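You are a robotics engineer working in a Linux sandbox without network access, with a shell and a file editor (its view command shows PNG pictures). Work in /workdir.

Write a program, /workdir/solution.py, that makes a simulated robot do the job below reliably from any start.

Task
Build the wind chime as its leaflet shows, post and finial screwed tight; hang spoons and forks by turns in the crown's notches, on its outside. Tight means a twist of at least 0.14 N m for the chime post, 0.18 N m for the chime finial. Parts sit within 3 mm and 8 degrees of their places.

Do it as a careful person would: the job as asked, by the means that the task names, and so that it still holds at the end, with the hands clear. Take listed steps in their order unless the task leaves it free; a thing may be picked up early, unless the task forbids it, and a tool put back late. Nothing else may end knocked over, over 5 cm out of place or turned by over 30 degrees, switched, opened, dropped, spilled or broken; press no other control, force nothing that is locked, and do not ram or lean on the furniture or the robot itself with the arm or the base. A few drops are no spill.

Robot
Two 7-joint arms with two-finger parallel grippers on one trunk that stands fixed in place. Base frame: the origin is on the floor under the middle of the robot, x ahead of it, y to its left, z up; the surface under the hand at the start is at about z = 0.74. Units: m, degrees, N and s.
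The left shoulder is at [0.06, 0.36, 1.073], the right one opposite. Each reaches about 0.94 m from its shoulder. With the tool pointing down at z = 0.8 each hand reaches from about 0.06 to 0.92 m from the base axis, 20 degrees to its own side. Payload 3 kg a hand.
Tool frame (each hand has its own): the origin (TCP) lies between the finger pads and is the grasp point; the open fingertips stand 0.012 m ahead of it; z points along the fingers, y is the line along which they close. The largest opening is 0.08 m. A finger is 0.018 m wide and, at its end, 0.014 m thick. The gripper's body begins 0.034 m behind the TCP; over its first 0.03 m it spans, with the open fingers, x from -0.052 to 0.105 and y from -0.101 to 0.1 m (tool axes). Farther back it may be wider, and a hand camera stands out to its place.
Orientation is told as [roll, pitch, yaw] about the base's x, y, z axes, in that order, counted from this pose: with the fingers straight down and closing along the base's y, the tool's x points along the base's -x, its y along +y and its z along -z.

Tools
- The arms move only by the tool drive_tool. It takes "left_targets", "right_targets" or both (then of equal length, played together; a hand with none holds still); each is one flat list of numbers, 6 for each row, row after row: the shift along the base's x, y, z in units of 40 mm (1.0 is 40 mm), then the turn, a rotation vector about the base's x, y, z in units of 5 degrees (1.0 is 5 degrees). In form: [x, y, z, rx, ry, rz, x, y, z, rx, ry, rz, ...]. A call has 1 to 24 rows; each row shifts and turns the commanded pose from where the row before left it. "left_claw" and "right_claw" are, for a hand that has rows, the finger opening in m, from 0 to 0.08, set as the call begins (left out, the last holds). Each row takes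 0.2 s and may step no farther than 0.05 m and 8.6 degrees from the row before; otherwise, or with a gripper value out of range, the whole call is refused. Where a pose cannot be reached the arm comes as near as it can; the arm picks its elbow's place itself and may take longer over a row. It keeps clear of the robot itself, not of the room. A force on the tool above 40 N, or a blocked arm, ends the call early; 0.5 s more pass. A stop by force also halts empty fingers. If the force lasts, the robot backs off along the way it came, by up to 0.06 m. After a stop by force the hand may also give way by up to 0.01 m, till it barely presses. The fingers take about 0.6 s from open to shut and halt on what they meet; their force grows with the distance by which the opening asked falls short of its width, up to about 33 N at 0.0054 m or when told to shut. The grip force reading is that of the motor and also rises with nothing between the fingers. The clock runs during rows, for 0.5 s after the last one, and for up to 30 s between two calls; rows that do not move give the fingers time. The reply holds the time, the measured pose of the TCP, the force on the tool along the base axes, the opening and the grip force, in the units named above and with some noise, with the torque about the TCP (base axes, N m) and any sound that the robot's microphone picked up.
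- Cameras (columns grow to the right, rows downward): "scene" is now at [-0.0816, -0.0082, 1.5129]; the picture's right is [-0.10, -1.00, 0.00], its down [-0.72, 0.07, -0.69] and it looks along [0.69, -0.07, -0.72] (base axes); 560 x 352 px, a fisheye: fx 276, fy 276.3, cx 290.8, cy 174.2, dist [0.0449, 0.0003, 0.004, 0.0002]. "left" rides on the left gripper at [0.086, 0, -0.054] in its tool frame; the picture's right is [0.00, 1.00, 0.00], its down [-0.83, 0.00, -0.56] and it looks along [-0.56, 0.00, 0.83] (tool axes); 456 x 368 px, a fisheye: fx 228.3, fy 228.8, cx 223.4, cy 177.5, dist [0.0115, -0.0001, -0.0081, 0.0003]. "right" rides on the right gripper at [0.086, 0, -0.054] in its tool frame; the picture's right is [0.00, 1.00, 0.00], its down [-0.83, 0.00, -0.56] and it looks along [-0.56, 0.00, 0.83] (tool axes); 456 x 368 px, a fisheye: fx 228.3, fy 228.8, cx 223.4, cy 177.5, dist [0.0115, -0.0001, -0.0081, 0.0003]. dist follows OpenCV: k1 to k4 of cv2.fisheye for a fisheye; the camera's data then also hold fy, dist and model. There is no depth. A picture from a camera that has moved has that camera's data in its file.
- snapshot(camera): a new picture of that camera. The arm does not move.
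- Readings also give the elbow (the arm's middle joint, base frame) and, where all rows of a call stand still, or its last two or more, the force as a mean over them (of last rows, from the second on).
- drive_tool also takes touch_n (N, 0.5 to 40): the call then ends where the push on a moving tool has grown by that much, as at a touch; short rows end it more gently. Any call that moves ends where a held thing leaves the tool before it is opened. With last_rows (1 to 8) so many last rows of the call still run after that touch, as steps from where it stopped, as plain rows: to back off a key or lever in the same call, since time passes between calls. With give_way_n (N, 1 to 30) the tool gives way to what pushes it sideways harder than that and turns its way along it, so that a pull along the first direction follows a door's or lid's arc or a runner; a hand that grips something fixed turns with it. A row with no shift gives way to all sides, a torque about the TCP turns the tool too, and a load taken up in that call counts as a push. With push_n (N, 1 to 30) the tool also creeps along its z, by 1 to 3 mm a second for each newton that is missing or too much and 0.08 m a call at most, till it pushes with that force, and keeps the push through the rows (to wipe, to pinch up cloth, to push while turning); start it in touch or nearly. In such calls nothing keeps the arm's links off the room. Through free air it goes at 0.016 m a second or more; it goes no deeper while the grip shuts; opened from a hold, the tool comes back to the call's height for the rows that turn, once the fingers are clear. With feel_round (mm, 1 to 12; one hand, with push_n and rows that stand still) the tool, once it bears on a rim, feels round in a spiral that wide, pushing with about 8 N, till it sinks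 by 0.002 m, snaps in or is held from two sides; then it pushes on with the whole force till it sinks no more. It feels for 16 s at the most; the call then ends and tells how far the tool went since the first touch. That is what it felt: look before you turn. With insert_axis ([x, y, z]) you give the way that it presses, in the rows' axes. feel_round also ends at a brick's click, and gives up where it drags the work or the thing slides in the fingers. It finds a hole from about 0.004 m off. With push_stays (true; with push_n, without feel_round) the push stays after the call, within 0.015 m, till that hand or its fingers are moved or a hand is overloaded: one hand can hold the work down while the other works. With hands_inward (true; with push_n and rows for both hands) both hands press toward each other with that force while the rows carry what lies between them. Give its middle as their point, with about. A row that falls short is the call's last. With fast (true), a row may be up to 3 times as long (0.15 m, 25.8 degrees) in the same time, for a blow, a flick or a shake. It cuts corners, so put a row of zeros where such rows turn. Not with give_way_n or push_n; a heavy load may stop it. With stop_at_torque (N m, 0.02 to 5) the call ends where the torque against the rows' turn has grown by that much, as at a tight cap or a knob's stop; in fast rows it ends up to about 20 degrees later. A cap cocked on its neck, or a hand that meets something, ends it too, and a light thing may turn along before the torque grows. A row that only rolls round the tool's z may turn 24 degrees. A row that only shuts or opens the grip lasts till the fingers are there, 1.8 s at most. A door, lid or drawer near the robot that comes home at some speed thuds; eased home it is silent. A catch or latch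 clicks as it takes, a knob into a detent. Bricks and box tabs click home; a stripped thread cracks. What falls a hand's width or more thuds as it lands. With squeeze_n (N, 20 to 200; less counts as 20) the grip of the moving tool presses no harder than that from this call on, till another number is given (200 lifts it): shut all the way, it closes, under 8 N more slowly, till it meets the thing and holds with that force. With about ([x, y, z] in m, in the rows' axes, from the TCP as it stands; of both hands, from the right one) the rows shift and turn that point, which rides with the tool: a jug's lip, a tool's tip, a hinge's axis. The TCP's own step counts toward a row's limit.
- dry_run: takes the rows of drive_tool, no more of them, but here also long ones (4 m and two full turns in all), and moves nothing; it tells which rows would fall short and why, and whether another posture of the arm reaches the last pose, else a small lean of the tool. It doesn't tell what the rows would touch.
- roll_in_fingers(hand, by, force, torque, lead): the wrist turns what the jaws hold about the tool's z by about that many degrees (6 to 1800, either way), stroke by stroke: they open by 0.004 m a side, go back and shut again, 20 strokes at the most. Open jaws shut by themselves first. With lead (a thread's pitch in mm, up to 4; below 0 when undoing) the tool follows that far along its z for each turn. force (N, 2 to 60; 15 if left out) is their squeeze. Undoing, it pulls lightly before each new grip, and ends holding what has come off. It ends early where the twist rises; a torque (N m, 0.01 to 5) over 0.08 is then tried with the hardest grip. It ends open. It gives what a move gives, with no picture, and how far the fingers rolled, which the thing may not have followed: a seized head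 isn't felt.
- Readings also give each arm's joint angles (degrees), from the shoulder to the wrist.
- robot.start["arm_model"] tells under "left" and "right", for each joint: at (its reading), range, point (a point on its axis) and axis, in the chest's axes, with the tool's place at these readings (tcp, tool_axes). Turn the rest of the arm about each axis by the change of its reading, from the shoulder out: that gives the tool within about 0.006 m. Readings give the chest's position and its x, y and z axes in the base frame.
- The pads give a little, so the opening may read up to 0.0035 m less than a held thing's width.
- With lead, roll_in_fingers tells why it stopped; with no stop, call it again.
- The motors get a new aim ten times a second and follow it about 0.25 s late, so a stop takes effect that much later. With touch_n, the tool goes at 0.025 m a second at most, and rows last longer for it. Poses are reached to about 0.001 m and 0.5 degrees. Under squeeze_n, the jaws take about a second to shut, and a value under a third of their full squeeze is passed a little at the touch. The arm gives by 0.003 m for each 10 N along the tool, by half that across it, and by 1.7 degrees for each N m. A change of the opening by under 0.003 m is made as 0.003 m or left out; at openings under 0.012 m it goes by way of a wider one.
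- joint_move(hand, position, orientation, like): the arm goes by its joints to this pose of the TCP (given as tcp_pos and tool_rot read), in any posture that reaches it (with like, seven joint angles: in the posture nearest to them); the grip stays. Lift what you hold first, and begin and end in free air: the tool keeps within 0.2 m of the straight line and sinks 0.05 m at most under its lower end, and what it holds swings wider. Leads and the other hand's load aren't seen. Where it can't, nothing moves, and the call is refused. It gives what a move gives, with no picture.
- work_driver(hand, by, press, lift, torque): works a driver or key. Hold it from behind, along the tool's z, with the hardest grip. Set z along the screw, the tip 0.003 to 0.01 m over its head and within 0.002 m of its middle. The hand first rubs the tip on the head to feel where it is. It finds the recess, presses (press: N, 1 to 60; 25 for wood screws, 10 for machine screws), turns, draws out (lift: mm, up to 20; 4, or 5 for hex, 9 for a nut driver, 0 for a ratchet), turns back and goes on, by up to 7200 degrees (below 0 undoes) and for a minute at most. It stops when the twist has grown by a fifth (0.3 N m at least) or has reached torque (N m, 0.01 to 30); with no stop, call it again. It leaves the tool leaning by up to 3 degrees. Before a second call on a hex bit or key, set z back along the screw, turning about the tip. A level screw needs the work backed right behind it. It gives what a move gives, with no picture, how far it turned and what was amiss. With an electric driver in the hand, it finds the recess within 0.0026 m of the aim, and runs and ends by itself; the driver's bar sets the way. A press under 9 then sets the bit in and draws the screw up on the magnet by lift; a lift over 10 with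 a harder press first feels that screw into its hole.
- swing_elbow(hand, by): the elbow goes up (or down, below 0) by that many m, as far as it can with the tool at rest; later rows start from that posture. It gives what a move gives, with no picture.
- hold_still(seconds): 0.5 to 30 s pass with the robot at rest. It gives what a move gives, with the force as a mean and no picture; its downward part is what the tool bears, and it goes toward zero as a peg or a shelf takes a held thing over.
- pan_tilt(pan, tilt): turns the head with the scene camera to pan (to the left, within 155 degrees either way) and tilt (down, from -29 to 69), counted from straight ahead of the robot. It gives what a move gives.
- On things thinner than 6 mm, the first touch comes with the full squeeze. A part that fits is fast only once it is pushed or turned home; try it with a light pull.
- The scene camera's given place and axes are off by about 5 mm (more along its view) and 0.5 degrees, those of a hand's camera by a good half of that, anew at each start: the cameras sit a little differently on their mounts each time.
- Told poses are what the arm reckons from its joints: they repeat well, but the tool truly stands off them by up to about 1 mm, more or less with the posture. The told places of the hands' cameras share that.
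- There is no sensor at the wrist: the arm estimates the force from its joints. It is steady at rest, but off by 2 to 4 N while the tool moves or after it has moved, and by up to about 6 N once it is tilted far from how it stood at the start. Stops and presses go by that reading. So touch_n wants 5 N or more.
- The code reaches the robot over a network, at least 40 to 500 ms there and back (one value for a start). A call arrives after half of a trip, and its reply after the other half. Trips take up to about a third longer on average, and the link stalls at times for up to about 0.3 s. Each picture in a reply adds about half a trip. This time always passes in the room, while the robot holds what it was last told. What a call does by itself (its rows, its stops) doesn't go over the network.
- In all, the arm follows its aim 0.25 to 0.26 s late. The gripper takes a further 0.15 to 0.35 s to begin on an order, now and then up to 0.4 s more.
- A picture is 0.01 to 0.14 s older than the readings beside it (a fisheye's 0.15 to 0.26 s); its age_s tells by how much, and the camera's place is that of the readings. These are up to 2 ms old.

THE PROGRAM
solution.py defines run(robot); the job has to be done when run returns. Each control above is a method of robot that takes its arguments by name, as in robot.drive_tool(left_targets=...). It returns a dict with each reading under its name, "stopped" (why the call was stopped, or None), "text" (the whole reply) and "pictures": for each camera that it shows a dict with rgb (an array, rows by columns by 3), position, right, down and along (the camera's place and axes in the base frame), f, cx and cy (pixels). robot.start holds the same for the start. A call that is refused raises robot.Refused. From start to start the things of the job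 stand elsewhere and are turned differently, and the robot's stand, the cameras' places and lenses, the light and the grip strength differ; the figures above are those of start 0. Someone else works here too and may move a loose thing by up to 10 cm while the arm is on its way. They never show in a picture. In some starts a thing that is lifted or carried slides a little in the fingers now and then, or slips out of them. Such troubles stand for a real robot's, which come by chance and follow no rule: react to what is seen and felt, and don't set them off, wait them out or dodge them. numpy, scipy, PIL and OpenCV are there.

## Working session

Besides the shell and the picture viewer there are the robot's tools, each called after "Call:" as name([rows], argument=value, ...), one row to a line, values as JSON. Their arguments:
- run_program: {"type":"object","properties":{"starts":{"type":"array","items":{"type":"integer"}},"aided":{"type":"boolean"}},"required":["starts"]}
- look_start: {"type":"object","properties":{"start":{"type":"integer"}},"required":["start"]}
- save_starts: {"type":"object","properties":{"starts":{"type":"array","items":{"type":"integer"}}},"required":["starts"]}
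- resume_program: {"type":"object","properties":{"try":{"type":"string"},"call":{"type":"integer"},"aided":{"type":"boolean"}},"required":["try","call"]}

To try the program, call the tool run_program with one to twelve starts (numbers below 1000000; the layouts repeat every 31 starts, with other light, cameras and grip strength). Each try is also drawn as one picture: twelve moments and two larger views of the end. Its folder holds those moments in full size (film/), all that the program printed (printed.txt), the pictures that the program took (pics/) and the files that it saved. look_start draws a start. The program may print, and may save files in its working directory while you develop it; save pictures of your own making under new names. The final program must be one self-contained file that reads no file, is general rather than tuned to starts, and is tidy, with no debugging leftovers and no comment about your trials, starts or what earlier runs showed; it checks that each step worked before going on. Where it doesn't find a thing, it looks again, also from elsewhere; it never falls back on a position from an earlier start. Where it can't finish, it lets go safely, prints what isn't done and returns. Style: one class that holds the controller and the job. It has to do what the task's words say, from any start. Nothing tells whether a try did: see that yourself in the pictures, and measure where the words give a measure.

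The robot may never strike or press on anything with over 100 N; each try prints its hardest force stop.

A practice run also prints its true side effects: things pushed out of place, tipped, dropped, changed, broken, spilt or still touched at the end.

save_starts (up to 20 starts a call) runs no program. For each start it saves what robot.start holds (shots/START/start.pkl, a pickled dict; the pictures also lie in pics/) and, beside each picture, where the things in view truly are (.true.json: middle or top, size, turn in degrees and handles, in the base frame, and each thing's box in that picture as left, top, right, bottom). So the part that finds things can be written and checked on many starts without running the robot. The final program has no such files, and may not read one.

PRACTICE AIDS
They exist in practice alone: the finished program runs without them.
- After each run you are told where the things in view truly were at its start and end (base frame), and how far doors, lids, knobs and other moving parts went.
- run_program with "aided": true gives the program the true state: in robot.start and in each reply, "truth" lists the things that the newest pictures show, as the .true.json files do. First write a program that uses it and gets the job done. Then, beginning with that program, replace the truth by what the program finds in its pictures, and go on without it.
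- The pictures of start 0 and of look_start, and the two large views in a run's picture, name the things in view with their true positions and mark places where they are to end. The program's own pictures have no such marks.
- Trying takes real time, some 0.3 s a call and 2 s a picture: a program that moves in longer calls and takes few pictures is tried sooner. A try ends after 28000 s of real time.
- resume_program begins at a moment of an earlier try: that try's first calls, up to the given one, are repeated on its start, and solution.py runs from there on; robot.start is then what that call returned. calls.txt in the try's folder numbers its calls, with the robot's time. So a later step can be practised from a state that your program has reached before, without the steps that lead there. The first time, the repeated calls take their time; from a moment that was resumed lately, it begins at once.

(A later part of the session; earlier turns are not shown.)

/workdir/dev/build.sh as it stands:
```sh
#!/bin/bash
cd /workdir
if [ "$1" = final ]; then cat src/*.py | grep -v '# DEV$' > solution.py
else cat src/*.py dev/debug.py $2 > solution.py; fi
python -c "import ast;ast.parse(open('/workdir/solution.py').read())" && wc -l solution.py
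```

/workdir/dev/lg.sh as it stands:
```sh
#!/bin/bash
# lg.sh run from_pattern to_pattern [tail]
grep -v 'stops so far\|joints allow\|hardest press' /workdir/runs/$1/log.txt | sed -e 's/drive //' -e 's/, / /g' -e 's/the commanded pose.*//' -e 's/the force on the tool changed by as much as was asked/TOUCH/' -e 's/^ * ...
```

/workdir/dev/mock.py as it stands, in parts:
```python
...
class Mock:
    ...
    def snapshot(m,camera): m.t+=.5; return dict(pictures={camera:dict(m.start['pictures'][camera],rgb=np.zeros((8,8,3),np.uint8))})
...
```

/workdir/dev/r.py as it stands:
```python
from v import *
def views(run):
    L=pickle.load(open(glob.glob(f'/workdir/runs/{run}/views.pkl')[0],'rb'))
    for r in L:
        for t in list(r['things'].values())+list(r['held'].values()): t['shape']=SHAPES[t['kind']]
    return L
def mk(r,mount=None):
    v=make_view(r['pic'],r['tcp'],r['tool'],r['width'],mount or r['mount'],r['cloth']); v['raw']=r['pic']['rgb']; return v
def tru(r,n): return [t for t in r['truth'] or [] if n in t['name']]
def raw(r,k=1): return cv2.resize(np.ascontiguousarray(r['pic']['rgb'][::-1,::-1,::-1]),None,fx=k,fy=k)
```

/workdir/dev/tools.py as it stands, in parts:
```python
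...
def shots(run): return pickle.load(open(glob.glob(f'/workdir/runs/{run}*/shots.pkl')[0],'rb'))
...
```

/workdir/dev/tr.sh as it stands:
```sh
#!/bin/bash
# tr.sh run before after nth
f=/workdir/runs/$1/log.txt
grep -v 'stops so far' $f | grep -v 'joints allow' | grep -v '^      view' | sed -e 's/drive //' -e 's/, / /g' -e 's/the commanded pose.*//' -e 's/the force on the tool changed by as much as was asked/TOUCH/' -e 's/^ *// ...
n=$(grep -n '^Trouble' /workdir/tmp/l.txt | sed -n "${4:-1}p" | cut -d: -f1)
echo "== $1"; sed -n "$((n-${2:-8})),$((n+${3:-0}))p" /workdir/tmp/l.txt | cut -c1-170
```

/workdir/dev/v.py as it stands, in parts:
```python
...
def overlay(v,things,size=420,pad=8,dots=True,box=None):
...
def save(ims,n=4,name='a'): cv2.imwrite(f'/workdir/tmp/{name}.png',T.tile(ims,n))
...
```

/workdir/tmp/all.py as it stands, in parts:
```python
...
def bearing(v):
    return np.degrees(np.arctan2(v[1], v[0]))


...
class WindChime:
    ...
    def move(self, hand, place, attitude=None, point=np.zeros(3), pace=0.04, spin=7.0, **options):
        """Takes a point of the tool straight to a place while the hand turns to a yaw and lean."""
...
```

```bash
cd /workdir; cat > dev/e12.py <<'E'
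def _script(c):
    r=c.robot; out=[]
    def show(tag): print(tag, c.reading['right_tcp_pos'], c.reading['right_elbow'], c.reading['right_joint angles'], c.reading['right_wrist_force'], c.reading['stopped'], c.reading['t'])
    show('start')
    c.reading=r.swing_elbow(hand='right',by=0.1); show('swung'); print(c.reading['text'][:300])
    c.move('right',np.array([0.66,-0.12,1.05]),(-60,0)); show('m')
    c.move('right',np.array([0.70,0.05,1.05]),(100,0)); show('m')
    c.move('right',np.array([0.55,-0.15,1.05]),(0,0)); show('m')
    c.reading=r.swing_elbow(hand='right',by=0.1); show('swung'); print(c.reading['text'][:300])
    for pan,tilt in ((-90,15),(-55,15),(-120,15),(80,15)):
        r.pan_tilt(pan=pan,tilt=tilt); out.append(r.snapshot(camera='scene')['pictures']['scene'])
    _pk.dump(out,open('shots.pkl','wb'))
E
sed -i 's/c.move(.right.,np.array(\[0.70,0.05,1.05\])/c.park("left"); &/' dev/e12.py; dev/build.sh dev dev/e12.py
```

```text
1600 solution.py
```

Call:
run_program(starts=[12])

```text
start 12: the program ran to its end; ended at 28 s after 15 calls; force stops 0; side effects: none; picture: runs/028_start12/film.png
truly, at the start (base frame, m): chime foot middle [0.705, 0.035, 0.757], turned -13.0 degrees; clapper disc middle [0.597, 0.433, 0.753], turned -5.0 degrees; copper tube middle [0.775, 0.365, 0.783], turned -90.0 degrees; chime bead middle [0.691, 0.45, 0.75], turned 49.0 degrees; copper crown middle [0.8, 0.24, 0.757], turned -90.0 degrees; chime bead middle [0.567, 0.207, 0.75], turned -154.0 degrees; chime dome middle [0.642, 0.231, 0.761], turned 79.0 degrees; chime spoon middle [0.592, -0.148, 0.831], turned -66.0 degrees; chime fork middle [0.677, -0.14, 0.831], turned -66.0 degrees; chime spoon middle [0.615, -0.197, 0.831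], turned -66.0 degrees; chime fork middle [0.699, -0.189, 0.831], turned -66.0 degrees; chime spoon middle [0.637, -0.246, 0.831], turned -66.0 degrees; chime fork middle [0.721, -0.239, 0.831], turned -66.0 degrees; chime spoon middle [0.659, -0.295, 0.831], turned -66.0 degrees; chime fork middle [0.744, -0.288, 0.831], turned -66.0 degrees; chime post middle [0.845, 0.365, 0.864], turned -90.0 degrees
truly, at the end (base frame, m): chime foot middle [0.705, 0.035, 0.757], turned -13.0 degrees; clapper disc middle [0.597, 0.433, 0.753], turned -5.0 degrees; copper tube middle [0.775, 0.365, 0.783], turned -90.0 degrees; chime bead middle [0.691, 0.45, 0.75], turned 49.0 degrees; copper crown middle [0.8, 0.24, 0.757], turned -90.0 degrees; chime bead middle [0.567, 0.207, 0.75], turned -154.0 degrees; chime dome middle [0.642, 0.231, 0.761], turned 79.0 degrees; chime spoon middle [0.592, -0.148, 0.831], turned -66.0 degrees; chime fork middle [0.677, -0.14, 0.831], turned -66.0 degrees; chime spoon middle [0.615, -0.197, 0.831], turned -66.0 degrees; chime fork middle [0.699, -0.189, 0.831], turned -66.0 degrees; chime spoon middle [0.637, -0.246, 0.831], turned -66.0 degrees; chime fork middle [0.721, -0.239, 0.831], turned -66.0 degrees; chime spoon middle [0.659, -0.295, 0.831], turned -66.0 degrees; chime fork middle [0.744, -0.288, 0.831], turned -66.0 degrees; chime post middle [0.845, 0.365, 0.864], turned -90.0 degrees

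END cpu 0
```

```bash
cd /workdir/dev; grep -v '^  *\.\|^ *#\|^left\|^right\|^chest\|^t:\|^head' ../runs/028_start12/log.txt | cut -c1-200; python - <<'E'
from v import *
S=T.shots('028_start12')
save([np.ascontiguousarray(p['rgb'][...,::-1]) for p in S],2)
for p in S: print(p['position'],p['along'])
E
```

```text
start [0.5319, -0.1337, 1.0697] [0.1142, -0.3321, 1.394] [20.8, -4.0, 4.8, 123.4, 0.4, 60.5, 25.3] [0.0, 0.0, 0.0] None 0.0
    >> 1 right hand out of reach, approached as far as the arm can: row 1
swung [0.5319, -0.1337, 1.0697] [0.1142, -0.3321, 1.394] [20.8, -4.0, 4.8, 123.4, 0.4, 60.5, 25.3] [0.0, 0.0, 0.0] None 0.9
m [0.6602, -0.1201, 1.0498] [0.224, -0.2961, 1.3479] [21.0, 18.1, 0.9, 97.4, -0.2, 64.6, 81.8] [-2.4, 1.7, 0.4] None 3.6
m [0.6986, 0.0502, 1.0499] [0.3132, -0.234, 1.2369] [19.8, 46.3, 23.5, 55.2, -16.7, 81.6, -60.8] [0.1, -0.4, -0.6] None 12.1
m [0.5502, -0.1492, 1.0499] [0.13, -0.3291, 1.3909] [10.1, -1.1, 13.2, 123.1, 0.1, 58.0, 23.0] [-0.5, 2.2, -1.5] None 16.0
    >> 7 right hand out of reach, approached as far as the arm can: row 1
swung [0.5503, -0.1494, 1.0498] [0.13, -0.3291, 1.3909] [10.1, -1.1, 13.2, 123.1, 0.1, 58.1, 22.9] [-0.3, 2.2, -1.5] None 17.0
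[-0.1637 -0.0968  1.5628] [ 0.0021 -0.9655 -0.2604]
[-0.1084 -0.0793  1.5628] [ 0.5544 -0.7904 -0.2604]
[-0.2123 -0.0839  1.5628] [-0.4824 -0.8363 -0.2605]
[-0.1471  0.0953  1.563 ] [ 0.1687  0.9512 -0.2584]
```

View /workdir/tmp/a.png

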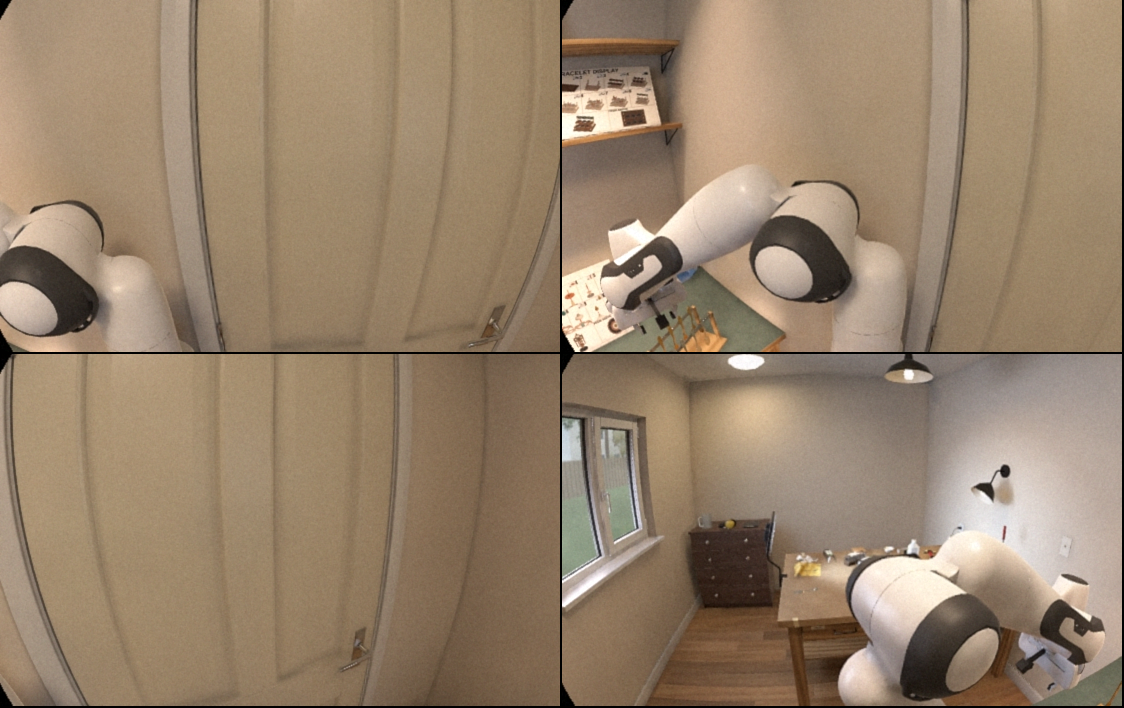

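```bash
cd /workdir; dev/tr.sh 027_start8 9 0 2; dev/tr.sh 027_start12 14 0 5;  dev/tr.sh 027_start13 12 0 1; grep -h 'out of reach' runs/027_start*/log.txt | cut -c1-220 | sort | uniq | head -12
```

```text
== 027_start8
#480 recover
.481 l t785 [0.6952 0.2709 0.9987] [-0.3 46.2 162.9] F [-1.7 0.3 0.3] Tz -0.04 w 0.0399 0.1 q -16 21 15 110 -124 -12 -73
.482 l t788 [0.6614 0.28 1.0327] [-0.3 46.2 162.9] F [-2.7 1.8 1.9] Tz 0.01 w 0.0399 0.1 q -16 12 13 115 -124 -15 -71
#482 park left
.483 l t789 [0.6609 0.2806 1.0501] [-0.2 46.2 162.9] F [-2.0 1.5 0.9] Tz -0.06 w 0.0399 0.1 q -7 11 3 112 -130 -18 -63
.484 l t791 [0.6093 0.3158 1.0508] [0.6 36.8 -155.2] F [-1.7 0.0 0.0] Tz -0.07 w 0.0399 0.1 q 73 28 -75 107 -163 -33 21
>> 484 left hand out of reach approached as far as the arm can: row 7 (row 7: joint 5 6 at its end (1 is at the shoulder); short by 0.008 m and 6.0 degrees)
.485 l t792 [0.6 0.322 1.0514] [2.6 37.9 -147.1] F [-1.7 1.1 -0.4] Tz -0.18 w 0.0399 0.1 q 77 32 -80 109 -162 -33 27
>> 485 left hand out of reach approached as far as the arm can: row 2 (row 2: joint 5 6 at its end (1 is at the shoulder); short by 0.009 m and 7.0 degrees)
Trouble: the left arm fell short
== 027_start12
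.599 l t1025 [0.694 0.3164 0.8364] [0.0 46.2 163.8] F [0.9 -0.1 2.8] Tz -0.22 w 0.0799 0.0 q -37 44 38 107 -164 5 -50
>> 599 hardest press of base trunk or arm so far: 32 N
close finial [0.7055 0.3139 0.7607] [-0.965  0.262  0.   ] 0.31
.601 l t1027 [0.6936 0.3163 0.876] [0.1 46.2 163.8] F [1.7 -0.5 1.9] Tz -0.17 w 0.0799 0.0 q -41 40 40 109 -154 3 -60
>> 601 hardest press of base trunk or arm so far: 32 N
#601 search left finial
.602 l t1029 [0.6939 0.3165 1.0001] [0.1 46.2 163.8] F [2.1 -0.9 2.5] Tz -0.29 w 0.0799 0.1 q -28 22 24 108 -133 -13 -68
>> 602 hardest press of base trunk or arm so far: 32 N
.603 l t1031 [0.6821 0.3038 1.0001] [0.0 36.6 -156.7] F [-0.2 -0.1 -2.1] Tz -0.13 w 0.0799 0.0 q 50 37 -54 91 -163 -33 23
>> 603 left hand out of reach approached as far as the arm can: row 7 (row 7: joint 5 6 at its end (1 is at the shoulder); short by 0.002 m and 6.0 degrees)
>> 603 hardest press of base trunk or arm so far: 32 N
.604 l t1032 [0.6809 0.3039 1.0014] [0.8 36.9 -154.1] F [-0.9 0.1 -0.2] Tz -0.16 w 0.0799 0.0 q 52 38 -55 91 -162 -33 25
>> 604 left hand out of reach approached as far as the arm can: row 1 (row 1: joint 5 6 at its end (1 is at the shoulder); short by 0.002 m and 5.0 degrees)
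>> 604 hardest press of base trunk or arm so far: 32 N
Trouble: the left arm fell short
== 027_start13
finial [0.7925 0.4755 0.7527] -81 90 0.74 0.65
#540 grasp left finial .
#540 close_in left finial .
#540 study_finial
.541 l t813 [0.8018 0.4821 0.8283] [-0.2 0.1 57.9] F [-2.0 0.0 0.0] Tz -0.19 w 0.08 0.0 q -3 54 -10 72 10 54 44
.542 l t816 [0.7965 0.4757 0.8283] [0.4 16.2 8.3] F [-3.3 0.4 -1.1] Tz 0.01 w 0.08 0.0 q -8 76 -1 29 0 91 -1
>> 542 left hand out of reach approached as far as the arm can: row 8 (row 8: the arm is stretched; short by 0.002 m and 3.0 degrees)
.543 l t816 [0.7948 0.4752 0.8281] [0.1 16.7 7.1] F [-3.2 0.7 0.5] Tz 0.05 w 0.08 0.2 q -8 79 -1 23 0 95 -2
>> 543 left hand out of reach approached as far as the arm can: row 1 (row 1: the arm is stretched; short by 0.001 m and 6.0 degrees)
close finial [0.7928 0.4755 0.7526] [ 0.153 -0.988  0.   ] 0.56
.545 l t818 [0.7941 0.4743 0.8276] [0.1 16.7 6.1] F [-3.3 0.4 -0.2] Tz -0.08 w 0.0419 0.1 q -8 81 -1 20 0 96 -3
>> 545 left hand out of reach approached as far as the arm can: row 1 (row 1: the arm is stretched; short by 0.003 m and 5.0 degrees)
Trouble: the left arm fell short
    >> 484 left hand out of reach, approached as far as the arm can: row 7 (row 7: joint 5, 6 at its end (1 is at the shoulder); short by 0.008 m and 6.0 degrees)
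    >> 485 left hand out of reach, approached as far as the arm can: row 2 (row 2: joint 5, 6 at its end (1 is at the shoulder); short by 0.009 m and 7.0 degrees)
    >> 486 left hand out of reach, approached as far as the arm can: row 1 (row 1: joint 5, 6 at its end (1 is at the shoulder); short by 0.008 m and 6.0 degrees)
    >> 487 left hand out of reach, approached as far as the arm can: row 1 (row 1: joint 5, 6 at its end (1 is at the shoulder); short by 0.008 m and 6.0 degrees)
    >> 542 left hand out of reach, approached as far as the arm can: row 8 (row 8: the arm is stretched; short by 0.002 m and 3.0 degrees)
    >> 543 left hand out of reach, approached as far as the arm can: row 1 (row 1: the arm is stretched; short by 0.001 m and 6.0 degrees)
    >> 545 left hand out of reach, approached as far as the arm can: row 1 (row 1: the arm is stretched; short by 0.003 m and 5.0 degrees)
    >> 603 left hand out of reach, approached as far as the arm can: row 7 (row 7: joint 5, 6 at its end (1 is at the shoulder); short by 0.002 m and 6.0 degrees)
    >> 604 left hand out of reach, approached as far as the arm can: row 1 (row 1: joint 5, 6 at its end (1 is at the shoulder); short by 0.002 m and 5.0 degrees)
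    >> 605 left hand out of reach, approached as far as the arm can: row 1 (row 1: joint 5, 6 at its end (1 is at the shoulder); short by 0.023 m and 0.0 degrees)
    >> 606 left hand out of reach, approached as far as the arm can: row 1 (row 1: joint 5, 6 at its end (1 is at the shoulder); short by 0.023 m and 0.0 degrees)
    >> 607 left hand out of reach, approached as far as the arm can: row 1 (row 1: joint 5, 6 at its end (1 is at the shoulder); short by 0.022 m and 0.0 degrees)
```

```bash
cd /workdir && for s in 3 4 7 11 13; do echo "== $s"; grep -h '^  crown\|^  hook\|^  hung' runs/027_start$s/log.txt | awk '/crown/{printf "c%s/%s ", $(NF-1),$NF} /hook/{gsub(/  */," "); printf "%s ", $0} /hung/{gsub(/  */," "); print}' | python -c "
import sys,re
for l in sys.stdin: print(re.sub(r'(\.\d\d)\d+',r'\1',l.rstrip()))"; done; grep -h '^  gap\|^  post\|twist finial\|^  sunk' runs/027_start{3,4,7,11,13}/log.txt | sed -e 's/np.float64//g' -e 's/  */ /g' | python -c "
import sys,re
print(re.sub(r'(\.\d\d\d)\d+',r'\1',sys.stdin.read().replace('\n',';').replace('; post','\npost')))"; grep -h '^  post' runs/027_start{1,2,8,10,12}/log.txt
```

```text
== 3
c-3.5/0.52 c-3.4/0.48  hook [-0.15 -0.41 0.64 ]  hung [-0.54 -0.39 0.18] [0.00 0.00 1. ] 0.55
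c-3.6/0.54 c-3.7/0.47  hook [1.42 0.12 0.42]  hung [ 0.09 -0.26 0.15] [0.00 0.00 1. ] 0.55
c-3.3/0.56 c-3.3/0.49  hook [ 0.61 0.19 -0.15]  hung [-1.19 0.20 -0.57] [0.00 0.00 1. ] 0.65
c-4.3/0.49 c-4.0/0.43  hook [-0.22 -0.49 -0.41]  hung [-1.04 0.26 0.21] [0.00 0.00 1. ] 0.66
c-3.4/0.43 c-3.1/0.4  hook [-0.52 0.21 -0.22]  hung [-0.53 0.47 -0.47] [0.00 0.00 1. ] 0.61
c-3.2/0.48 c-3.5/0.44  hook [-0.23 -0.25 -0.23]  hung [ 0.40 -0.26 -0.35] [-0.00 -0.00 1. ] 0.58
== 4
c11.8/0.53 c11.8/0.49  hook [ 0.54 0.29 -0.29]  hung [-0.07 0.31 0.70 ] [ 0.01 -0.00 0.99] 0.6
c11.8/0.55 c11.7/0.52  hook [ 0.55 -0.20 0.48]  hung [-0.23 -0.28 0.68] [0.00 0.01 0.99] 0.61
c11.7/0.59 c11.7/0.52  hook [ 1.04 0.26 -0.08 ]  hung [ 0.17 -0.15 -0.16] [-0.01 0.00 0.99] 0.69
c11.6/0.52 c11.8/0.47  hook [0.62 0.30 0.38]  hung [-0.13 -0.02 0.77] [-0.00 -0.01 0.99] 0.66
c11.6/0.51 c11.7/0.48  hook [0.03 0.22 0.11]  hung [0.36 0.04 0.52] [ 0.00 -0.00 1. ] 0.55
c11.8/0.54 c11.7/0.46  hook [0.26 0.62 0.28]  hung [0.69 0.84 0.60 ] [0.00 0.00 1. ] 0.54
c11.0/0.48 c11.3/0.45  hook [-0.62 0.06 -0.43]  hung [ 0.08 -0.26 -0.27] [-0.00 0.00 1. ] 0.65
c11.1/0.48 c11.3/0.4  hook [ 0.41 0.15 -0.29]  hung [ 0.46 -0.05 0.33] [-0.01 -0.00 0.99] 0.6
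== 7
c12.6/0.54 c12.8/0.47  hook [0.29 0.06 0.75]  hung [-0.54 0.18 -0.34] [-0.00 0.00 1. ] 0.6
c13.1/0.56 c12.8/0.5  hook [-0.47 0.14 0. ]  hung [-0.96 -0.21 -0.68] [-0.00 -0.00 1. ] 0.68
c12.7/0.54 c12.8/0.45  hook [0.86 0.34 0.06]  hung [-0.77 0.08 -0.83] [-0.00 -0.00 1. ] 0.65
c12.3/0.44 c12.8/0.42  hook [ 0.64 0.09 -0.23]  hung [-1.03 0.20 -0.63] [0.01 0.02 0.99] 0.68
c13.0/0.47 c12.8/0.43  hook [ 0.12 -0.57 0.51 ]  hung [-1.18 -0.49 -1.36] [-0.00 0.01 0.99] 0.58
c13.1/0.49 c12.9/0.44  hook [-0.17 -0.05 -0.81]  hung [-0.40 -0.32 -0.38] [-0.00 0.00 1. ] 0.59
c12.9/0.52 c12.6/0.45  hook [-0.39 0.27 0.16]  hung [-0.72 -0.00 -0.64] [-0.00 -0.00 1. ] 0.6
== 11
c1.6/0.49 c1.7/0.46  hook [-0.31 0. 0.02]  hung [-1.30 0.32 -0.34] [ 0.01 -0.00 0.99] 0.6
c1.7/0.49 c1.8/0.46  hook [0.21 0.01 0.52]  hung [-0.67 0.25 -0.24] [0.00 0.01 0.99] 0.6
c1.9/0.57 c1.8/0.49  hook [0.53 0.11 0.26]  hung [-0.34 -0.39 0.06] [-0.01 0.00 0.99] 0.65
c1.1/0.46 c1.6/0.41  hook [0.53 0.45 0.06]  hung [-0.77 0.39 0.43] [-0.00 -0.01 0.99] 0.64
c1.5/0.46 c1.7/0.4  hook [-0.34 -0.47 -0.06]  hung [-1.41 -0.80 -0.18] [0.00 0.00 1. ] 0.59
c1.2/0.51 c1.6/0.43  hook [-0.01 -0.20 -0.68]  hung [-0.51 -0.04 -0.73] [-0.00 0.00 1. ] 0.56
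c1.7/0.48 c1.6/0.43  hook [ 0.71 0.04 -0.02]  hung [-0.41 -0.22 -0.77] [-0.00 -0.00 1. ] 0.6
c1.8/0.44 c1.7/0.38
== 13
c21.8/0.63 c21.8/0.54  hook [-0.48 0.16 -0.02]  hung [-0.56 0.16 -0.37] [0.00 0.00 1. ] 0.62
c22.0/0.61 c22.0/0.48  hook [ 0.85 -0.26 0.43]  hung [-0.26 0.17 -0.07] [-0.00 0.00 1. ] 0.65
c21.8/0.58 c21.8/0.49  hook [ 0.25 0.23 -0.24]  hung [0.11 0.21 0.43] [-0.00 0.00 1. ] 0.65
c21.4/0.55 c21.9/0.52  hook [ 0.10 0.30 -0.11]  hung [-0.83 0.58 0.05] [ 0.00 -0.00 1. ] 0.72
c22.3/0.53 c22.2/0.48  hook [ 0.13 0.15 -0.52]  hung [-0.13 0.60 0.07] [0.00 0.00 1. ] 0.59
c21.8/0.57 c21.8/0.49  hook [ 0.53 0.65 -0.32]  hung [ 0.69 0.93 -0.26] [0.00 0.00 0.99] 0.59
c21.4/0.53 c21.8/0.49  hook [-0.32 -0.13 0.95]  hung [-0.64 -0.09 -0.79] [ 0.00 -0.01 0.99] 0.68
c23.1/0.47 c22.1/0.41  hook [ 0.32 -0.67 0.62]  hung [-0.56 -0.35 -0.38] [0.00 0.00 1. ] 0.64
 post [-0.360 -0.315 -0.104] 0.63 0.67; sunk [-0.1 0. 5.843]; gap ((0.749), (0.0)); gap ((0.747), (0.001));twist finial True
post [-1.684 -0.326 0.884] 0.58 0.63; sunk [0. 0. 4.042]; gap ((0.776), (0.0)); gap ((0.741), (0.0));twist finial True
post [-0.481 -0.530 0.413] 0.63 0.65; sunk [-0.118 -0.086 4.803 ]; gap ((0.766), (0.0)); gap ((0.737), (0.0));twist finial True
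post [-1.361 -0.337 0.673] 0.62 0.64; sunk [0. 0. 5.168]; gap ((0.751), (0.001)); gap ((0.704), (0.001));twist finial True
post [-0.527 0.824 -0.669] 0.61 0.62; sunk [0. 0. 5.350]; gap ((0.708), (0.001)); gap ((0.737), (0.001));twist finial False; gap ((0.735), (0.001));twist finial False; gap ((0.744), (0.001));twist finial False;
  post [0.9436 0.0371 2.6599] 0.58 0.49
  post [-0.948  -0.4087  0.7131] 0.6 0.65
  post [ 0.5158 -0.6336  2.8735] 0.59 0.54
  post [-1.1746  0.6616  0.0613] 0.61 0.63
  post [ 0.2577 -0.6205 -1.119 ] 0.58 0.58
```

```bash
cd /workdir && dev/lg.sh 027_start4 'fit_finial' '^Trouble' | grep '^peck\|^held\|^tip\|^close\|^finial\|>>' | cut -c1-110; cd dev; python - <<'E'
from r import *
L=views('027_start11')
I=[k for k,r in enumerate(L) if 'hang fork 4' in r['stage'] and r['held']][:2]
ims=[]
for i in I:
    r=L[i]; print(i,r['stage'],[ (t['name'],t['centre'],t['yaw'],t['tilt']) for t in r['truth'] if 'crown' in t['name'] or 'foot' in t['name']], r['things']['crown']['place'], bearing(r['things']['crown']['axes'][:,0]))
    ims.append(overlay(mk(r),[r['things']['crown']],size=460))
r=L[I[0]-5]; print([ (t['name'],t['centre'],t['yaw'],t['tilt']) for t in r['truth'] if 'crown' in t['name'] or 'foot' in t['name']])
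L=views('027_start4')
I=[k for k,r in enumerate(L) if 'fit_finial' in r['stage'] and 'check_held' in r['stage']][:2]
for i in I:
    r=L[i]; h=r['held']['left']; t=dict(h,place=r['tcp']+r['tool']@h['place'],axes=r['tool']@h['axes'])
    ims.append(overlay(mk(r),[t],size=460,pad=25)); print(tru(r,'finial'), t['place'], t['axes'][:,2], r['tool'][:,2])
save(ims,4)
E
```

```text
finial [0.6587 0.1426 0.748 ] 0 0 0.748 0.78
close finial [0.6584 0.1426 0.748 ] [0. 0. 1.] 0.52
close finial [0.6584 0.1426 0.748 ] [0. 0. 1.] 0.65
close finial [0.6584 0.1426 0.748 ] [0. 0. 1.] 0.64
held [-0.31 0. 13.4 ] [-0.94 0.05 13.57] [0. -0. -1.] [-0.014 -0.008 -1. ] 0.38
tip [0.6493 -0.0477 0.7379] 0.6
held [-0.31 0. 13.4 ] [-1.33 -0.05 13.46] [0. -0. -1.] [0.057 -0.008 -0.998] 0.45
>> 520 stopped in row 6 (left hand): TOUCH; 
peck -0.003 0 0 [0. -0.2 1.1] [0.0 -0.4 -1.7] True
>> 526 stopped in row 8 (left hand): TOUCH; 
peck -0.003 -1 0 [-0.5 -0.1 -3.2] [-0.4 1.3 -0.1] True
>> 529 stopped in row 6 (left hand): TOUCH; 
peck -0.003 1 0 [1. 0. 2.1] [-0.7 0.2 0.1] True
>> 535 stopped in row 8 (left hand): TOUCH; 
peck -0.003 0 1 [-0.6 0.3 -2.7] [-0.8 0.4 0.6] True
>> 541 stopped in row 6 (left hand): TOUCH; 
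peck -0.003 0 -1 [0.1 -1.5 2.5] [-0.9 0.4 -0.5] True
>> 544 stopped in row 7 (left hand): TOUCH; 
peck -0.003 -1 -1 [-0.8 -0.2 -2.4] [-0.8 1.2 -0.5] True
>> 547 stopped in row 5 (left hand): TOUCH; 
peck -0.003 1 1 [0.9 1. 2.7] [-0.8 0.8 0.5] True
>> 552 stopped in row 7 (left hand): TOUCH; 
peck -0.003 -1 1 [-1. 0.3 -2.4] [0.4 0.5 0.1] True
>> 557 stopped in row 5 (left hand): TOUCH; 
peck -0.003 1 -1 [0.9 -0.8 2.7] [0.0 0.2 -1.1] True
>> 561 stopped in row 7 (left hand): TOUCH; 
peck -0.003 -2 0 [-1.1 0.3 -2.1] [0.1 -0.6 -0.2] True
>> 565 stopped in row 5 (left hand): TOUCH; 
peck -0.003 2 0 [1.9 -0. 3. ] [-0.9 1.1 1.7] True
>> 571 stopped in row 7 (left hand): TOUCH; 
peck -0.003 0 2 [-0.3 0.2 -2.2] [-3.0 0.4 0.3] True
>> 577 stopped in row 4 (left hand): TOUCH; 
peck -0.003 0 -2 [0.4 -1.2 3.1] [0.8 1.0 0.3] True
160 /hang fork 4 [('chime foot', [0.663, -0.072, 0.757], 24.0, 0), ('copper crown', [0.663, -0.072, 0.927], -88.0, 0)] [ 0.6632 -0.0723  0.9185] 1.6280899431726126
161 /hang fork 4 [('chime foot', [0.663, -0.072, 0.757], 24.0, 0), ('copper crown', [0.663, -0.072, 0.927], -88.0, 0)] [ 0.6632 -0.0718  0.918 ] 1.797161250672103
[('chime foot', [0.663, -0.072, 0.757], 24.0, 0), ('copper crown', [0.663, -0.072, 0.927], -88.0, 0)]
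[{'name': 'chime finial', 'centre': [0.658, 0.143, 0.794], 'size': [0.026, 0.026, 0.032], 'yaw': -88.0, 'tilt': 0, 'foot_top_z': [0.778, 0.81]}] [0.6578 0.1425 0.778 ] [0.0006 0.0016 1.    ] [-0.0006 -0.0016 -1.    ]
[{'name': 'chime finial', 'centre': [0.617, -0.092, 1.036], 'size': [0.026, 0.026, 0.032], 'yaw': -103.0, 'tilt': 0, 'foot_top_z': [1.019, 1.052]}] [ 0.6161 -0.092   1.0196] [-0.0023  0.0059  1.    ] [ 0.0023 -0.0059 -1.    ]
```

View /workdir/tmp/a.png

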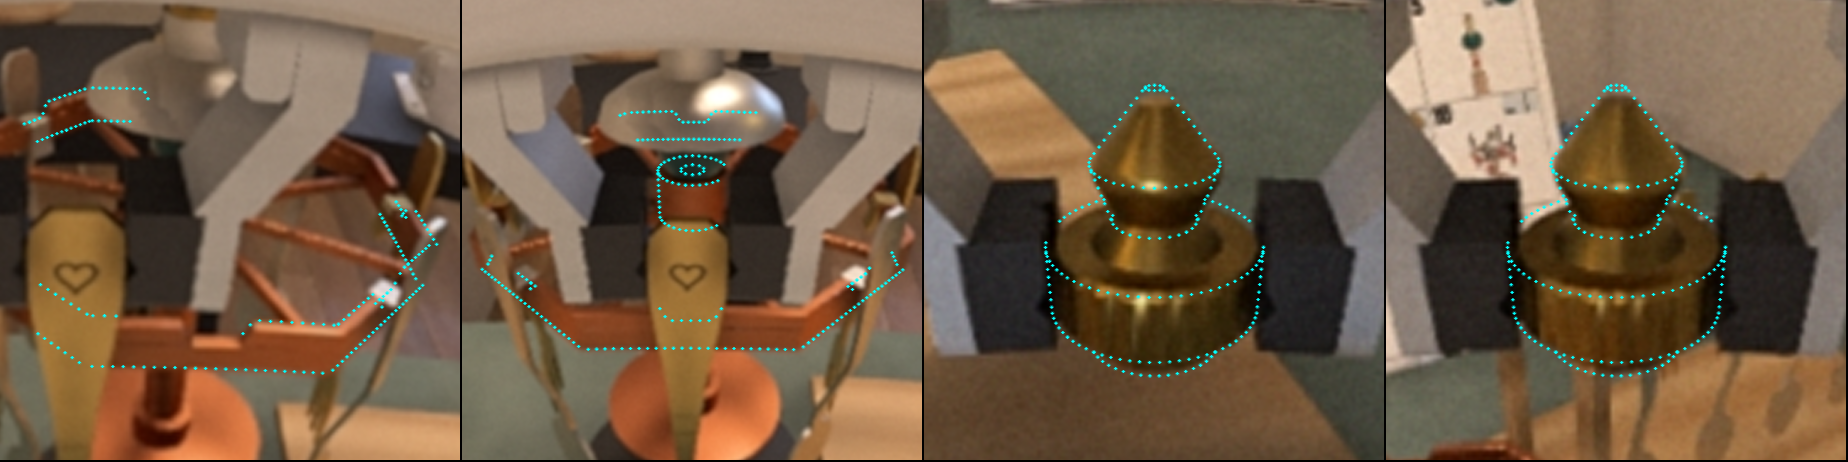

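```bash
cd /workdir && for s in 13 7; do dev/lg.sh 027_start$s 'roll finial' 'count_notches' | grep -v '^view\|^#.*finial_gap\|straddle' | awk '/roll_|>>|twist|gap/ || ($0 ~ /w 0.02/)' | cut -c1-125 | head -24; done; grep -h 'stopped: it turns\|torque' runs/02[0-7]*/log.txt | grep -v 'grew by' | sed -e 's/.*>> [0-9]* //' | cut -c1-150 | sort | uniq -c; grep -l 'torque=' runs/02[0-6]*/solution.py; grep -h 'roll_in_fingers' runs/02[0-6]*/solution.py | sort | uniq -c
```

```text
.580 roll_ l t930 [0.5962 0.0606 0.9973] [0.0 -0.6 150.3] F [-2.1 -1.2 0.0] Tz -0.15 w 0.0394 0.0 q -11 21 44 108 -17 58 -169
>> 580 fingers rolled: 1080.0
>> 580 strokes: 7
.581 roll_ l t992 [0.5959 0.0605 0.9949] [-0.1 -0.4 109.2] F [-1.3 0.0 -0.8] Tz -0.05 w 0.0402 0.0 q -12 21 45 109 -18 57 -21
>> 581 fingers rolled: 940.0
>> 581 strokes: 6
.582 roll_ l t1045 [0.5961 0.061 0.9938] [0.0 0.9 -94.9] F [-3.1 -0.3 -0.3] Tz -0.17 w 0.0392 0.1 q 9 17 22 109 -9 56 -60
>> 582 fingers rolled: 324.0
>> 582 strokes: 7
>> 582 stopped: it turns too hard or the strokes slip at about 0.29 N m
gap (np.float64(0.7081339712918661) np.float64(0.001))
.588 l t1055 [0.5955 0.0609 0.9947] [-0.2 -0.2 -29.2] F [-1.9 1.0 -0.2] Tz -0.11 w 0.0253 23.6 q 14 16 16 110 -5 55 3
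.589 l t1058 [0.5955 0.061 0.9947] [-0.3 0.0 -43.9] F [-2.1 2.1 0.4] Tz -0.02 w 0.0253 22.8 q 13 16 18 110 -6 55 -11
.591 l t1062 [0.5955 0.061 0.9947] [-0.3 0.0 -44.4] F [-1.1 0.8 0.1] Tz -0.08 w 0.0253 23.5 q 12 16 18 110 -6 55 -11
.592 l t1065 [0.5958 0.061 0.9946] [-0.2 0.2 -58.8] F [-2.8 0.9 -1.4] Tz 0.05 w 0.0254 22.6 q 11 16 19 109 -6 55 -25
gap (np.float64(0.737603305785124) np.float64(0.001))
twist finial False
.599 l t1076 [0.5955 0.061 0.9944] [0.0 -0.1 -29.4] F [-1.9 0.3 -0.4] Tz -0.24 w 0.0253 23.0 q 14 16 17 110 -6 55 4
.600 l t1079 [0.5954 0.0612 0.9945] [0.0 -0.1 -43.8] F [-3.0 -1.3 -0.6] Tz 0.01 w 0.0253 23.0 q 12 16 18 110 -6 55 -11
.602 l t1083 [0.5955 0.0609 0.9945] [0.0 -0.1 -44.3] F [-2.7 0.1 -0.2] Tz -0.14 w 0.0253 23.3 q 12 16 18 110 -6 55 -11
.603 l t1086 [0.5957 0.0608 0.9945] [0.1 0.0 -59.0] F [-3.5 0.9 -0.8] Tz -0.09 w 0.0253 23.2 q 11 16 20 110 -7 55 -25
gap (np.float64(0.7359277275886031) np.float64(0.001))
twist finial False
.613 l t1100 [0.5959 0.0609 0.9946] [0.0 0.0 -29.0] F [-2.1 -1.5 -1.8] Tz -0.2 w 0.0254 23.2 q 13 16 17 110 -6 55 4
.461 roll_ l t938 [0.6031 -0.0255 0.9966] [0.0 0.3 143.9] F [0.3 -0.3 -0.1] Tz -0.05 w 0.0406 0.1 q 1 30 40 96 -22 62 -168
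>> 461 fingers rolled: 1080.0
>> 461 strokes: 7
.462 roll_ l t998 [0.6031 -0.0255 0.9946] [0.8 0.6 113.4] F [0.6 -0.4 0.5] Tz 0.12 w 0.0396 0.1 q -3 33 46 96 -25 63 -196
>> 462 fingers rolled: 930.0
>> 462 strokes: 6
.463 roll_ l t1039 [0.603 -0.0253 0.9937] [-0.1 0.4 2.5] F [-0.7 -1.3 0.5] Tz 0.15 w 0.0402 0.0 q 28 25 8 96 -3 60 40
>> 463 fingers rolled: 216.0
>> 463 strokes: 5
>> 463 stopped: it turns too hard or the strokes slip at about 0.26 N m
gap (np.float64(0.7667151162790697) np.float64(0.0))
.472 l t1055 [0.6029 -0.0254 0.9941] [-0.2 0.4 -35.7] F [0.3 0.4 -0.2] Tz 0.2 w 0.0252 20.6 q 24 25 13 96 -6 60 3
.473 l t1058 [0.6029 -0.0252 0.9941] [-0.1 0.2 -50.3] F [-0.3 -1.7 0.0] Tz 0.31 w 0.0256 19.8 q 23 25 15 96 -7 60 -10
.475 l t1062 [0.6029 -0.0252 0.9941] [-0.1 0.2 -50.4] F [-0.1 -1.5 -0.3] Tz 0.21 w 0.0256 19.6 q 23 25 15 96 -7 60 -11
.476 l t1063 [0.6029 -0.0252 0.9941] [-0.1 0.3 -51.6] F [-0.2 -2.2 0.4] Tz 0.11 w 0.0256 19.7 q 22 25 15 96 -7 60 -12
>> 476 stopped in row 3 (left hand): the torque grew by the amount asked; 
gap (np.float64(0.7375934738273283) np.float64(0.0))
twist finial True
      1 stopped: it turns too hard, or the strokes slip, at about 0.26 N m
      1 stopped: it turns too hard, or the strokes slip, at about 0.27 N m
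      1 stopped: it turns too hard, or the strokes slip, at about 0.29 N m
      2 stopped: it turns too hard, or the strokes slip, at about 0.35 N m
runs/026_start5/solution.py
      1         r = robot.roll_in_fingers(hand='left', by=1080, force=8, lead=1.25)
      2     r = robot.roll_in_fingers(hand='left', by=720, force=15, lead=1.25)
```

```bash
cd /workdir/dev; python - <<'E'
from r import *
for s in (3,4,7,11,13):
    L=views('027_start%d'%s); print('==',s); last=None
    for i,r in enumerate(L):
        if any(k in r['stage'] for k in ('fit_post','fit_finial','count_n','stack_part disc')):
            d={t['name'][6:10]:(t['yaw'],t['centre'][2]) if 'fini' in t['name'] else t['yaw'] for t in r['truth'] if any(k in t['name'] for k in ('foot','post','crown','finial'))}
            if ('tighten' in r['stage'] or 'gap' in r['stage'] or 'count' in r['stage'] or 'sight' in r['stage']) and d!=last: print(i,r['stage'][-26:],d)
            last=d
E
grep -h '^twist \|  twist' ../runs/027_start*/log.txt | grep -v finial | sed -e 's/array//g' | python -c "
import sys,re
for l in sys.stdin:
    v=[float(x) for x in re.findall(r'-?\d+\.\d*',l)]; print(round(v[5]-v[11],2),end=' ')"
```

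```text
== 3
32 post/thread post/sight_tip {'foot': -90.0, ' cro': -91.0, 'post': -118.0}
35 n_post/chime_in_place left {'foot': -90.0, ' cro': -91.0, 'post': -95.0}
37 /fit_post/tighten_post {'foot': -93.0, ' cro': -91.0, 'post': -122.0}
38 /fit_post/tighten_post {'foot': -102.0, ' cro': -91.0, 'post': -130.0}
97 /fit_finial/finial_gap {'foot': -103.0, ' cro': -92.0, 'post': -131.0}
98 /tighten_finial/finial_gap {'foot': -103.0, ' cro': -93.0, 'post': -131.0}
99 s/find_on_post right crown {'foot': -103.0, ' cro': -93.0, 'post': -131.0, 'fini': (-96.0, 0.998)}
== 4
26 post/thread post/sight_tip {'foot': -140.0, ' cro': -88.0, 'post': -120.0}
27 post/thread post/sight_tip {'foot': -140.0, ' cro': -88.0, 'post': -121.0, 'fini': (-88.0, 0.764)}
29 n_post/chime_in_place left {'foot': -140.0, ' cro': -88.0, 'post': -97.0, 'fini': (-88.0, 0.764)}
31 /fit_post/tighten_post {'foot': -151.0, ' cro': -88.0, 'post': -131.0, 'fini': (-88.0, 0.764)}
32 /fit_post/tighten_post {'foot': 177.0, ' cro': -88.0, 'post': -163.0}
38 disc/thread disc/sight_tip {'foot': 177.0, ' cro': -88.0, 'post': -163.0}
88 al/thread finial/sight_tip {'foot': 177.0, ' cro': -120.0, 'post': -163.0}
89 al/thread finial/sight_tip {'foot': 177.0, ' cro': -120.0, 'post': -163.0, 'fini': (-103.0, 1.036)}
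98 al/thread finial/sight_tip {'foot': 177.0, ' cro': -120.0, 'post': -163.0}
99 al/thread finial/sight_tip {'foot': 177.0, ' cro': -120.0, 'post': -163.0, 'fini': (-114.0, 1.036)}
101 /fit_finial/finial_gap {'foot': 177.0, ' cro': -118.0, 'post': -160.0}
102 /tighten_finial/finial_gap {'foot': 177.0, ' cro': -123.0, 'post': -163.0}
103 s/find_on_post right crown {'foot': 177.0, ' cro': -123.0, 'post': -163.0, 'fini': (166.0, 0.998)}
== 7
32 post/thread post/sight_tip {'foot': 95.0, ' cro': -90.0, 'post': -118.0}
35 n_post/chime_in_place left {'foot': 95.0, ' cro': -90.0, 'post': -95.0, 'fini': (-92.0, 0.756)}
37 /fit_post/tighten_post {'foot': 94.0, ' cro': -90.0, 'post': -119.0, 'fini': (-92.0, 0.756)}
38 /fit_post/tighten_post {'foot': 93.0, ' cro': -90.0, 'post': -121.0}
43 disc/thread disc/sight_tip {'foot': 93.0, ' cro': -90.0, 'post': -121.0}
44 disc/thread disc/sight_tip {'foot': 93.0, ' cro': -90.0, 'post': -121.0, 'fini': (-92.0, 0.756)}
94 al/thread finial/sight_tip {'foot': 93.0, ' cro': -120.0, 'post': -121.0}
95 al/thread finial/sight_tip {'foot': 93.0, ' cro': -120.0, 'post': -121.0, 'fini': (-129.0, 1.035)}
97 /fit_finial/finial_gap {'foot': 93.0, ' cro': -121.0, 'post': -121.0}
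98 /tighten_finial/finial_gap {'foot': 93.0, ' cro': -122.0, 'post': -121.0}
99 s/find_on_post right crown {'foot': 93.0, ' cro': -122.0, 'post': -121.0, 'fini': (169.0, 0.998)}
== 11
40 post/thread post/sight_tip {'foot': 26.0, ' cro': -90.0, 'post': -115.0}
41 post/thread post/sight_tip {'foot': 26.0, ' cro': -90.0, 'post': -116.0}
43 n_post/chime_in_place left {'foot': 26.0, ' cro': -90.0, 'post': -93.0}
45 /fit_post/tighten_post {'foot': 24.0, ' cro': -90.0, 'post': -117.0}
46 /fit_post/tighten_post {'foot': 23.0, ' cro': -90.0, 'post': -118.0}
105 /fit_finial/finial_gap {'foot': 24.0, ' cro': -88.0, 'post': -118.0}
107 s/find_on_post right crown {'foot': 24.0, ' cro': -88.0, 'post': -118.0, 'fini': (-135.0, 0.998)}
== 13
44 post/thread post/sight_tip {'foot': -7.0, ' cro': -90.0, 'post': -120.0}
47 n_post/chime_in_place left {'foot': -7.0, ' cro': -90.0, 'post': -95.0}
49 /fit_post/tighten_post {'foot': -7.0, ' cro': -90.0, 'post': -120.0}
50 /fit_post/tighten_post {'foot': -8.0, ' cro': -90.0, 'post': -121.0}
113 /fit_finial/finial_gap {'foot': -8.0, ' cro': -108.0, 'post': -121.0}
114 /tighten_finial/finial_gap {'foot': -8.0, ' cro': -110.0, 'post': -121.0}
115 /tighten_finial/finial_gap {'foot': -8.0, ' cro': -111.0, 'post': -121.0}
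116 /tighten_finial/finial_gap {'foot': -8.0, ' cro': -112.0, 'post': -121.0}
117 s/find_on_post right crown {'foot': -8.0, ' cro': -112.0, 'post': -121.0, 'fini': (65.0, 0.998)}
0.11 0.37 0.17 0.23 0.09 -0.06 0.26 0.18 0.15 0.13 0.08 0.06 0.09 0.15 0.23 0.24 0.0 0.15 0.13 0.22 
```

```bash
cd /workdir; cat dev/e11.py | head -40; ls runs/027_start7/state_* runs/027_start13/state_* | tr '\n' ' '; dev/lg.sh 027_start7 'roll finial' 'twist finial' | grep '^\.' | cut -c1-70 | sed -n 3,12p;  dev/lg.sh 027_start13 'roll finial' 'twist finial' | grep '^\.' | cut -c1-70 | sed -n 3,10p
```

```text
def run(robot):
    b=Bot(robot); go=b.go; L='left'; Rt='right'
    def snap(h,tag):
        b.snap(h,tag); b.shots[-1][3]['read']={k:v for k,v in b.last.items() if k not in('pictures','truth')}
    TT=robot.start['truth']
    def tr(n): return [t for t in TT if n in t['name']]
    def d(a): return np.array([np.cos(np.radians(a)),np.sin(np.radians(a)),0])
    go(Rt,[0.45,-0.4,1.05],rpy())
    for n,z in(('dome',0.80),('disc',0.79),('foot',0.83)):
        p=np.array(tr(n)[0]['centre']); p[2]=z
        go(L,[p[0],p[1],0.98],rpy())
        go(L,p+[0.06,0,0.05+(0.04 if n=='foot' else 0)],rpy(0,-5,0),hold=1); snap(L,n)
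        for yaw in((0,70,-70) if n!='foot' else (0,-30,-60)):
            go(L,p,rpy(0,0,yaw),hold=1); snap(L,n)
        go(L,p+[-0.04,0,0.03],rpy(0,-35,0),hold=1); snap(L,n)
        go(L,[p[0]-0.04,p[1],0.98],rpy())
    p=np.array(tr('crown')[0]['centre'])
    for o,R in(([-0.08,-0.02,0.08],rpy(0,-15,0)),([0,-0.02,0.1],rpy(0,-20,0)),([-0.04,-0.04,0.06],rpy(0,-20,30)),([-0.06,-0.01,0.06],rpy(0,-35,0))):
        go(L,p+o,R,hold=1); snap(L,'crown')
    go(L,[0.6,0.15,1.0],rpy())
    sp=sorted(tr('spoon'),key=lambda t:-t['centre'][1]); fk=sorted(tr('fork'),key=lambda t:-t['centre'][1])
    yaw=sp[0]['yaw']+90; f=d(yaw); s=d(yaw+90)
    for n,t in(('spoon',sp[1]),('fork',fk[0])):
        p=np.array(t['centre']); p[2]=0.9
        for o,R in((-0.06*f+[0,0,0.05],rpy(0,-20,yaw)),(0.05*f+[0,0,0.05],rpy(0,0,yaw)),([0,0,0.025],rpy(0,0,yaw)),(0.02*s+[0,0,0.035],rpy(0,0,yaw-60))):
            go(Rt,p+o,R,hold=1,claw=0.08); snap(Rt,n)
    p=np.array(sp[0]['centre']); p[2]=0.9; R=rpy(0,0,yaw)
    go(Rt,p+[0,0,0.04],R,claw=0.034); go(Rt,p+[0,0,-0.002],step=0.01,touch_n=6,hold=1,tag='at'); snap(Rt,'grip0')
    go(Rt,claw=0,tag='grip'); snap(Rt,'grip1')
    go(Rt,p+[0,0,0.014],step=0.004,hold=1,tag='lift'); snap(Rt,'grip2')
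    go(Rt,p+[0,0,0.014]-0.018*f,step=0.005,tag='out'); go(Rt,p+[0,0,0.1]-0.018*f,step=0.02)
    go(Rt,[0.55,-0.15,1.0],rpy(),hold=1,tag='show'); snap(Rt,'held')
    go(L,[0.55,0.0,0.97],rpy(0,-55,-90),hold=1); snap(L,'show')
    go(Rt,[0.55,-0.08,1.04],rpy(),hold=1); snap(L,'show')
    go(Rt,[0.55,-0.08,1.04],rpy(0,0,80),hold=1); snap(L,'show')
    go(Rt,[0.55,-0.08,1.04],rpy(0,0,40),hold=1); snap(L,'show')
    b.save()
runs/027_start13/state_0.pkl runs/027_start13/state_150.pkl runs/027_start13/state_217.pkl runs/027_start13/state_251.pkl runs/027_start13/state_289.pkl runs/027_start13/state_340.pkl runs/027_start13/state_36.pkl runs/027_start13/state_394.pkl runs/027_start13/state_466.pkl runs/027_start13/state_533.pkl runs/027_start13/state_545.pkl runs/027_start13/state_546.pkl runs/027_start13/state_622.pkl runs/027_start13/state_625.pkl runs/027_start13/state_655.pkl runs/027_start13/state_680.pkl runs/027_start13/state_706.pkl runs/027_start13/state_737.pkl runs/027_start13/state_768.pkl runs/027_start13/state_795.pkl runs/027_start13/state_820.pkl runs/027_start13/state_845.pkl runs/027_start7/state_0.pkl runs/027_start7/state_108.pkl runs/027_start7/state_168.pkl runs/027_start7/state_210.pkl runs/027_start7/state_260.pkl runs/027_start7/state_305.pkl runs/027_start7/state_342.pkl runs/027_start7/state_36.pkl runs/027_start7/state_388.pkl runs/027_start7/state_423.pkl runs/027_start7/state_481.pkl runs/027_start7/state_484.pkl runs/027_start7/state_511.pkl runs/027_start7/state_537.pkl runs/027_start7/state_567.pkl runs/027_start7/state_599.pkl runs/027_start7/state_632.pkl runs/027_start7/state_661.pkl runs/027_start7/state_689.pkl runs/027_start7/state_706.pkl .463 roll_ l t1039 [0.603 -0.0253 0.9937] [-0.1 0.4 2.5] F [-0.7 -1.3 
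.464 l t1041 [0.6024 -0.0247 1.0436] [-0.1 0.4 2.5] F [-0.2 -2.1 -0.2]
.466 l t1044 [0.6036 -0.0266 1.0432] [0.1 0.0 -35.3] F [-0.2 -0.9 -0.3
.467 l t1046 [0.6027 -0.0259 1.0392] [0.1 -0.1 -35.2] F [0.2 -2.0 -0.6
.468 l t1049 [0.6024 -0.025 0.9941] [-0.2 0.4 -35.7] F [0.5 -0.7 0.3] 
.469 l t1050 [0.6024 -0.0262 0.9941] [-0.2 0.4 -35.7] F [-0.3 0.2 0.5]
.470 l t1051 [0.6034 -0.0261 0.9942] [-0.2 0.4 -35.7] F [-0.3 1.0 0.1]
.471 l t1052 [0.6029 -0.0255 0.994] [-0.2 0.4 -35.7] F [-0.1 -0.5 -0.2
.472 l t1055 [0.6029 -0.0254 0.9941] [-0.2 0.4 -35.7] F [0.3 0.4 -0.2]
.473 l t1058 [0.6029 -0.0252 0.9941] [-0.1 0.2 -50.3] F [-0.3 -1.7 0.0
.582 roll_ l t1045 [0.5961 0.061 0.9938] [0.0 0.9 -94.9] F [-3.1 -0.3 
.583 l t1047 [0.5958 0.0606 1.0431] [0.0 0.9 -94.9] F [-2.6 0.3 -2.4] 
.585 l t1050 [0.5962 0.0609 1.0434] [0.2 0.0 -29.2] F [-1.1 0.7 -1.1] 
.586 l t1050 [0.5952 0.0609 1.0399] [0.2 0.0 -29.3] F [-0.5 1.6 -2.3] 
.587 l t1053 [0.5954 0.0608 0.9946] [-0.2 -0.2 -29.3] F [-2.2 0.6 -0.3
.588 l t1055 [0.5955 0.0609 0.9947] [-0.2 -0.2 -29.2] F [-1.9 1.0 -0.2
.589 l t1058 [0.5955 0.061 0.9947] [-0.3 0.0 -43.9] F [-2.1 2.1 0.4] T
.590 l t1059 [0.5954 0.061 0.9946] [-0.3 0.0 -44.4] F [-1.6 0.7 0.1] T
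```

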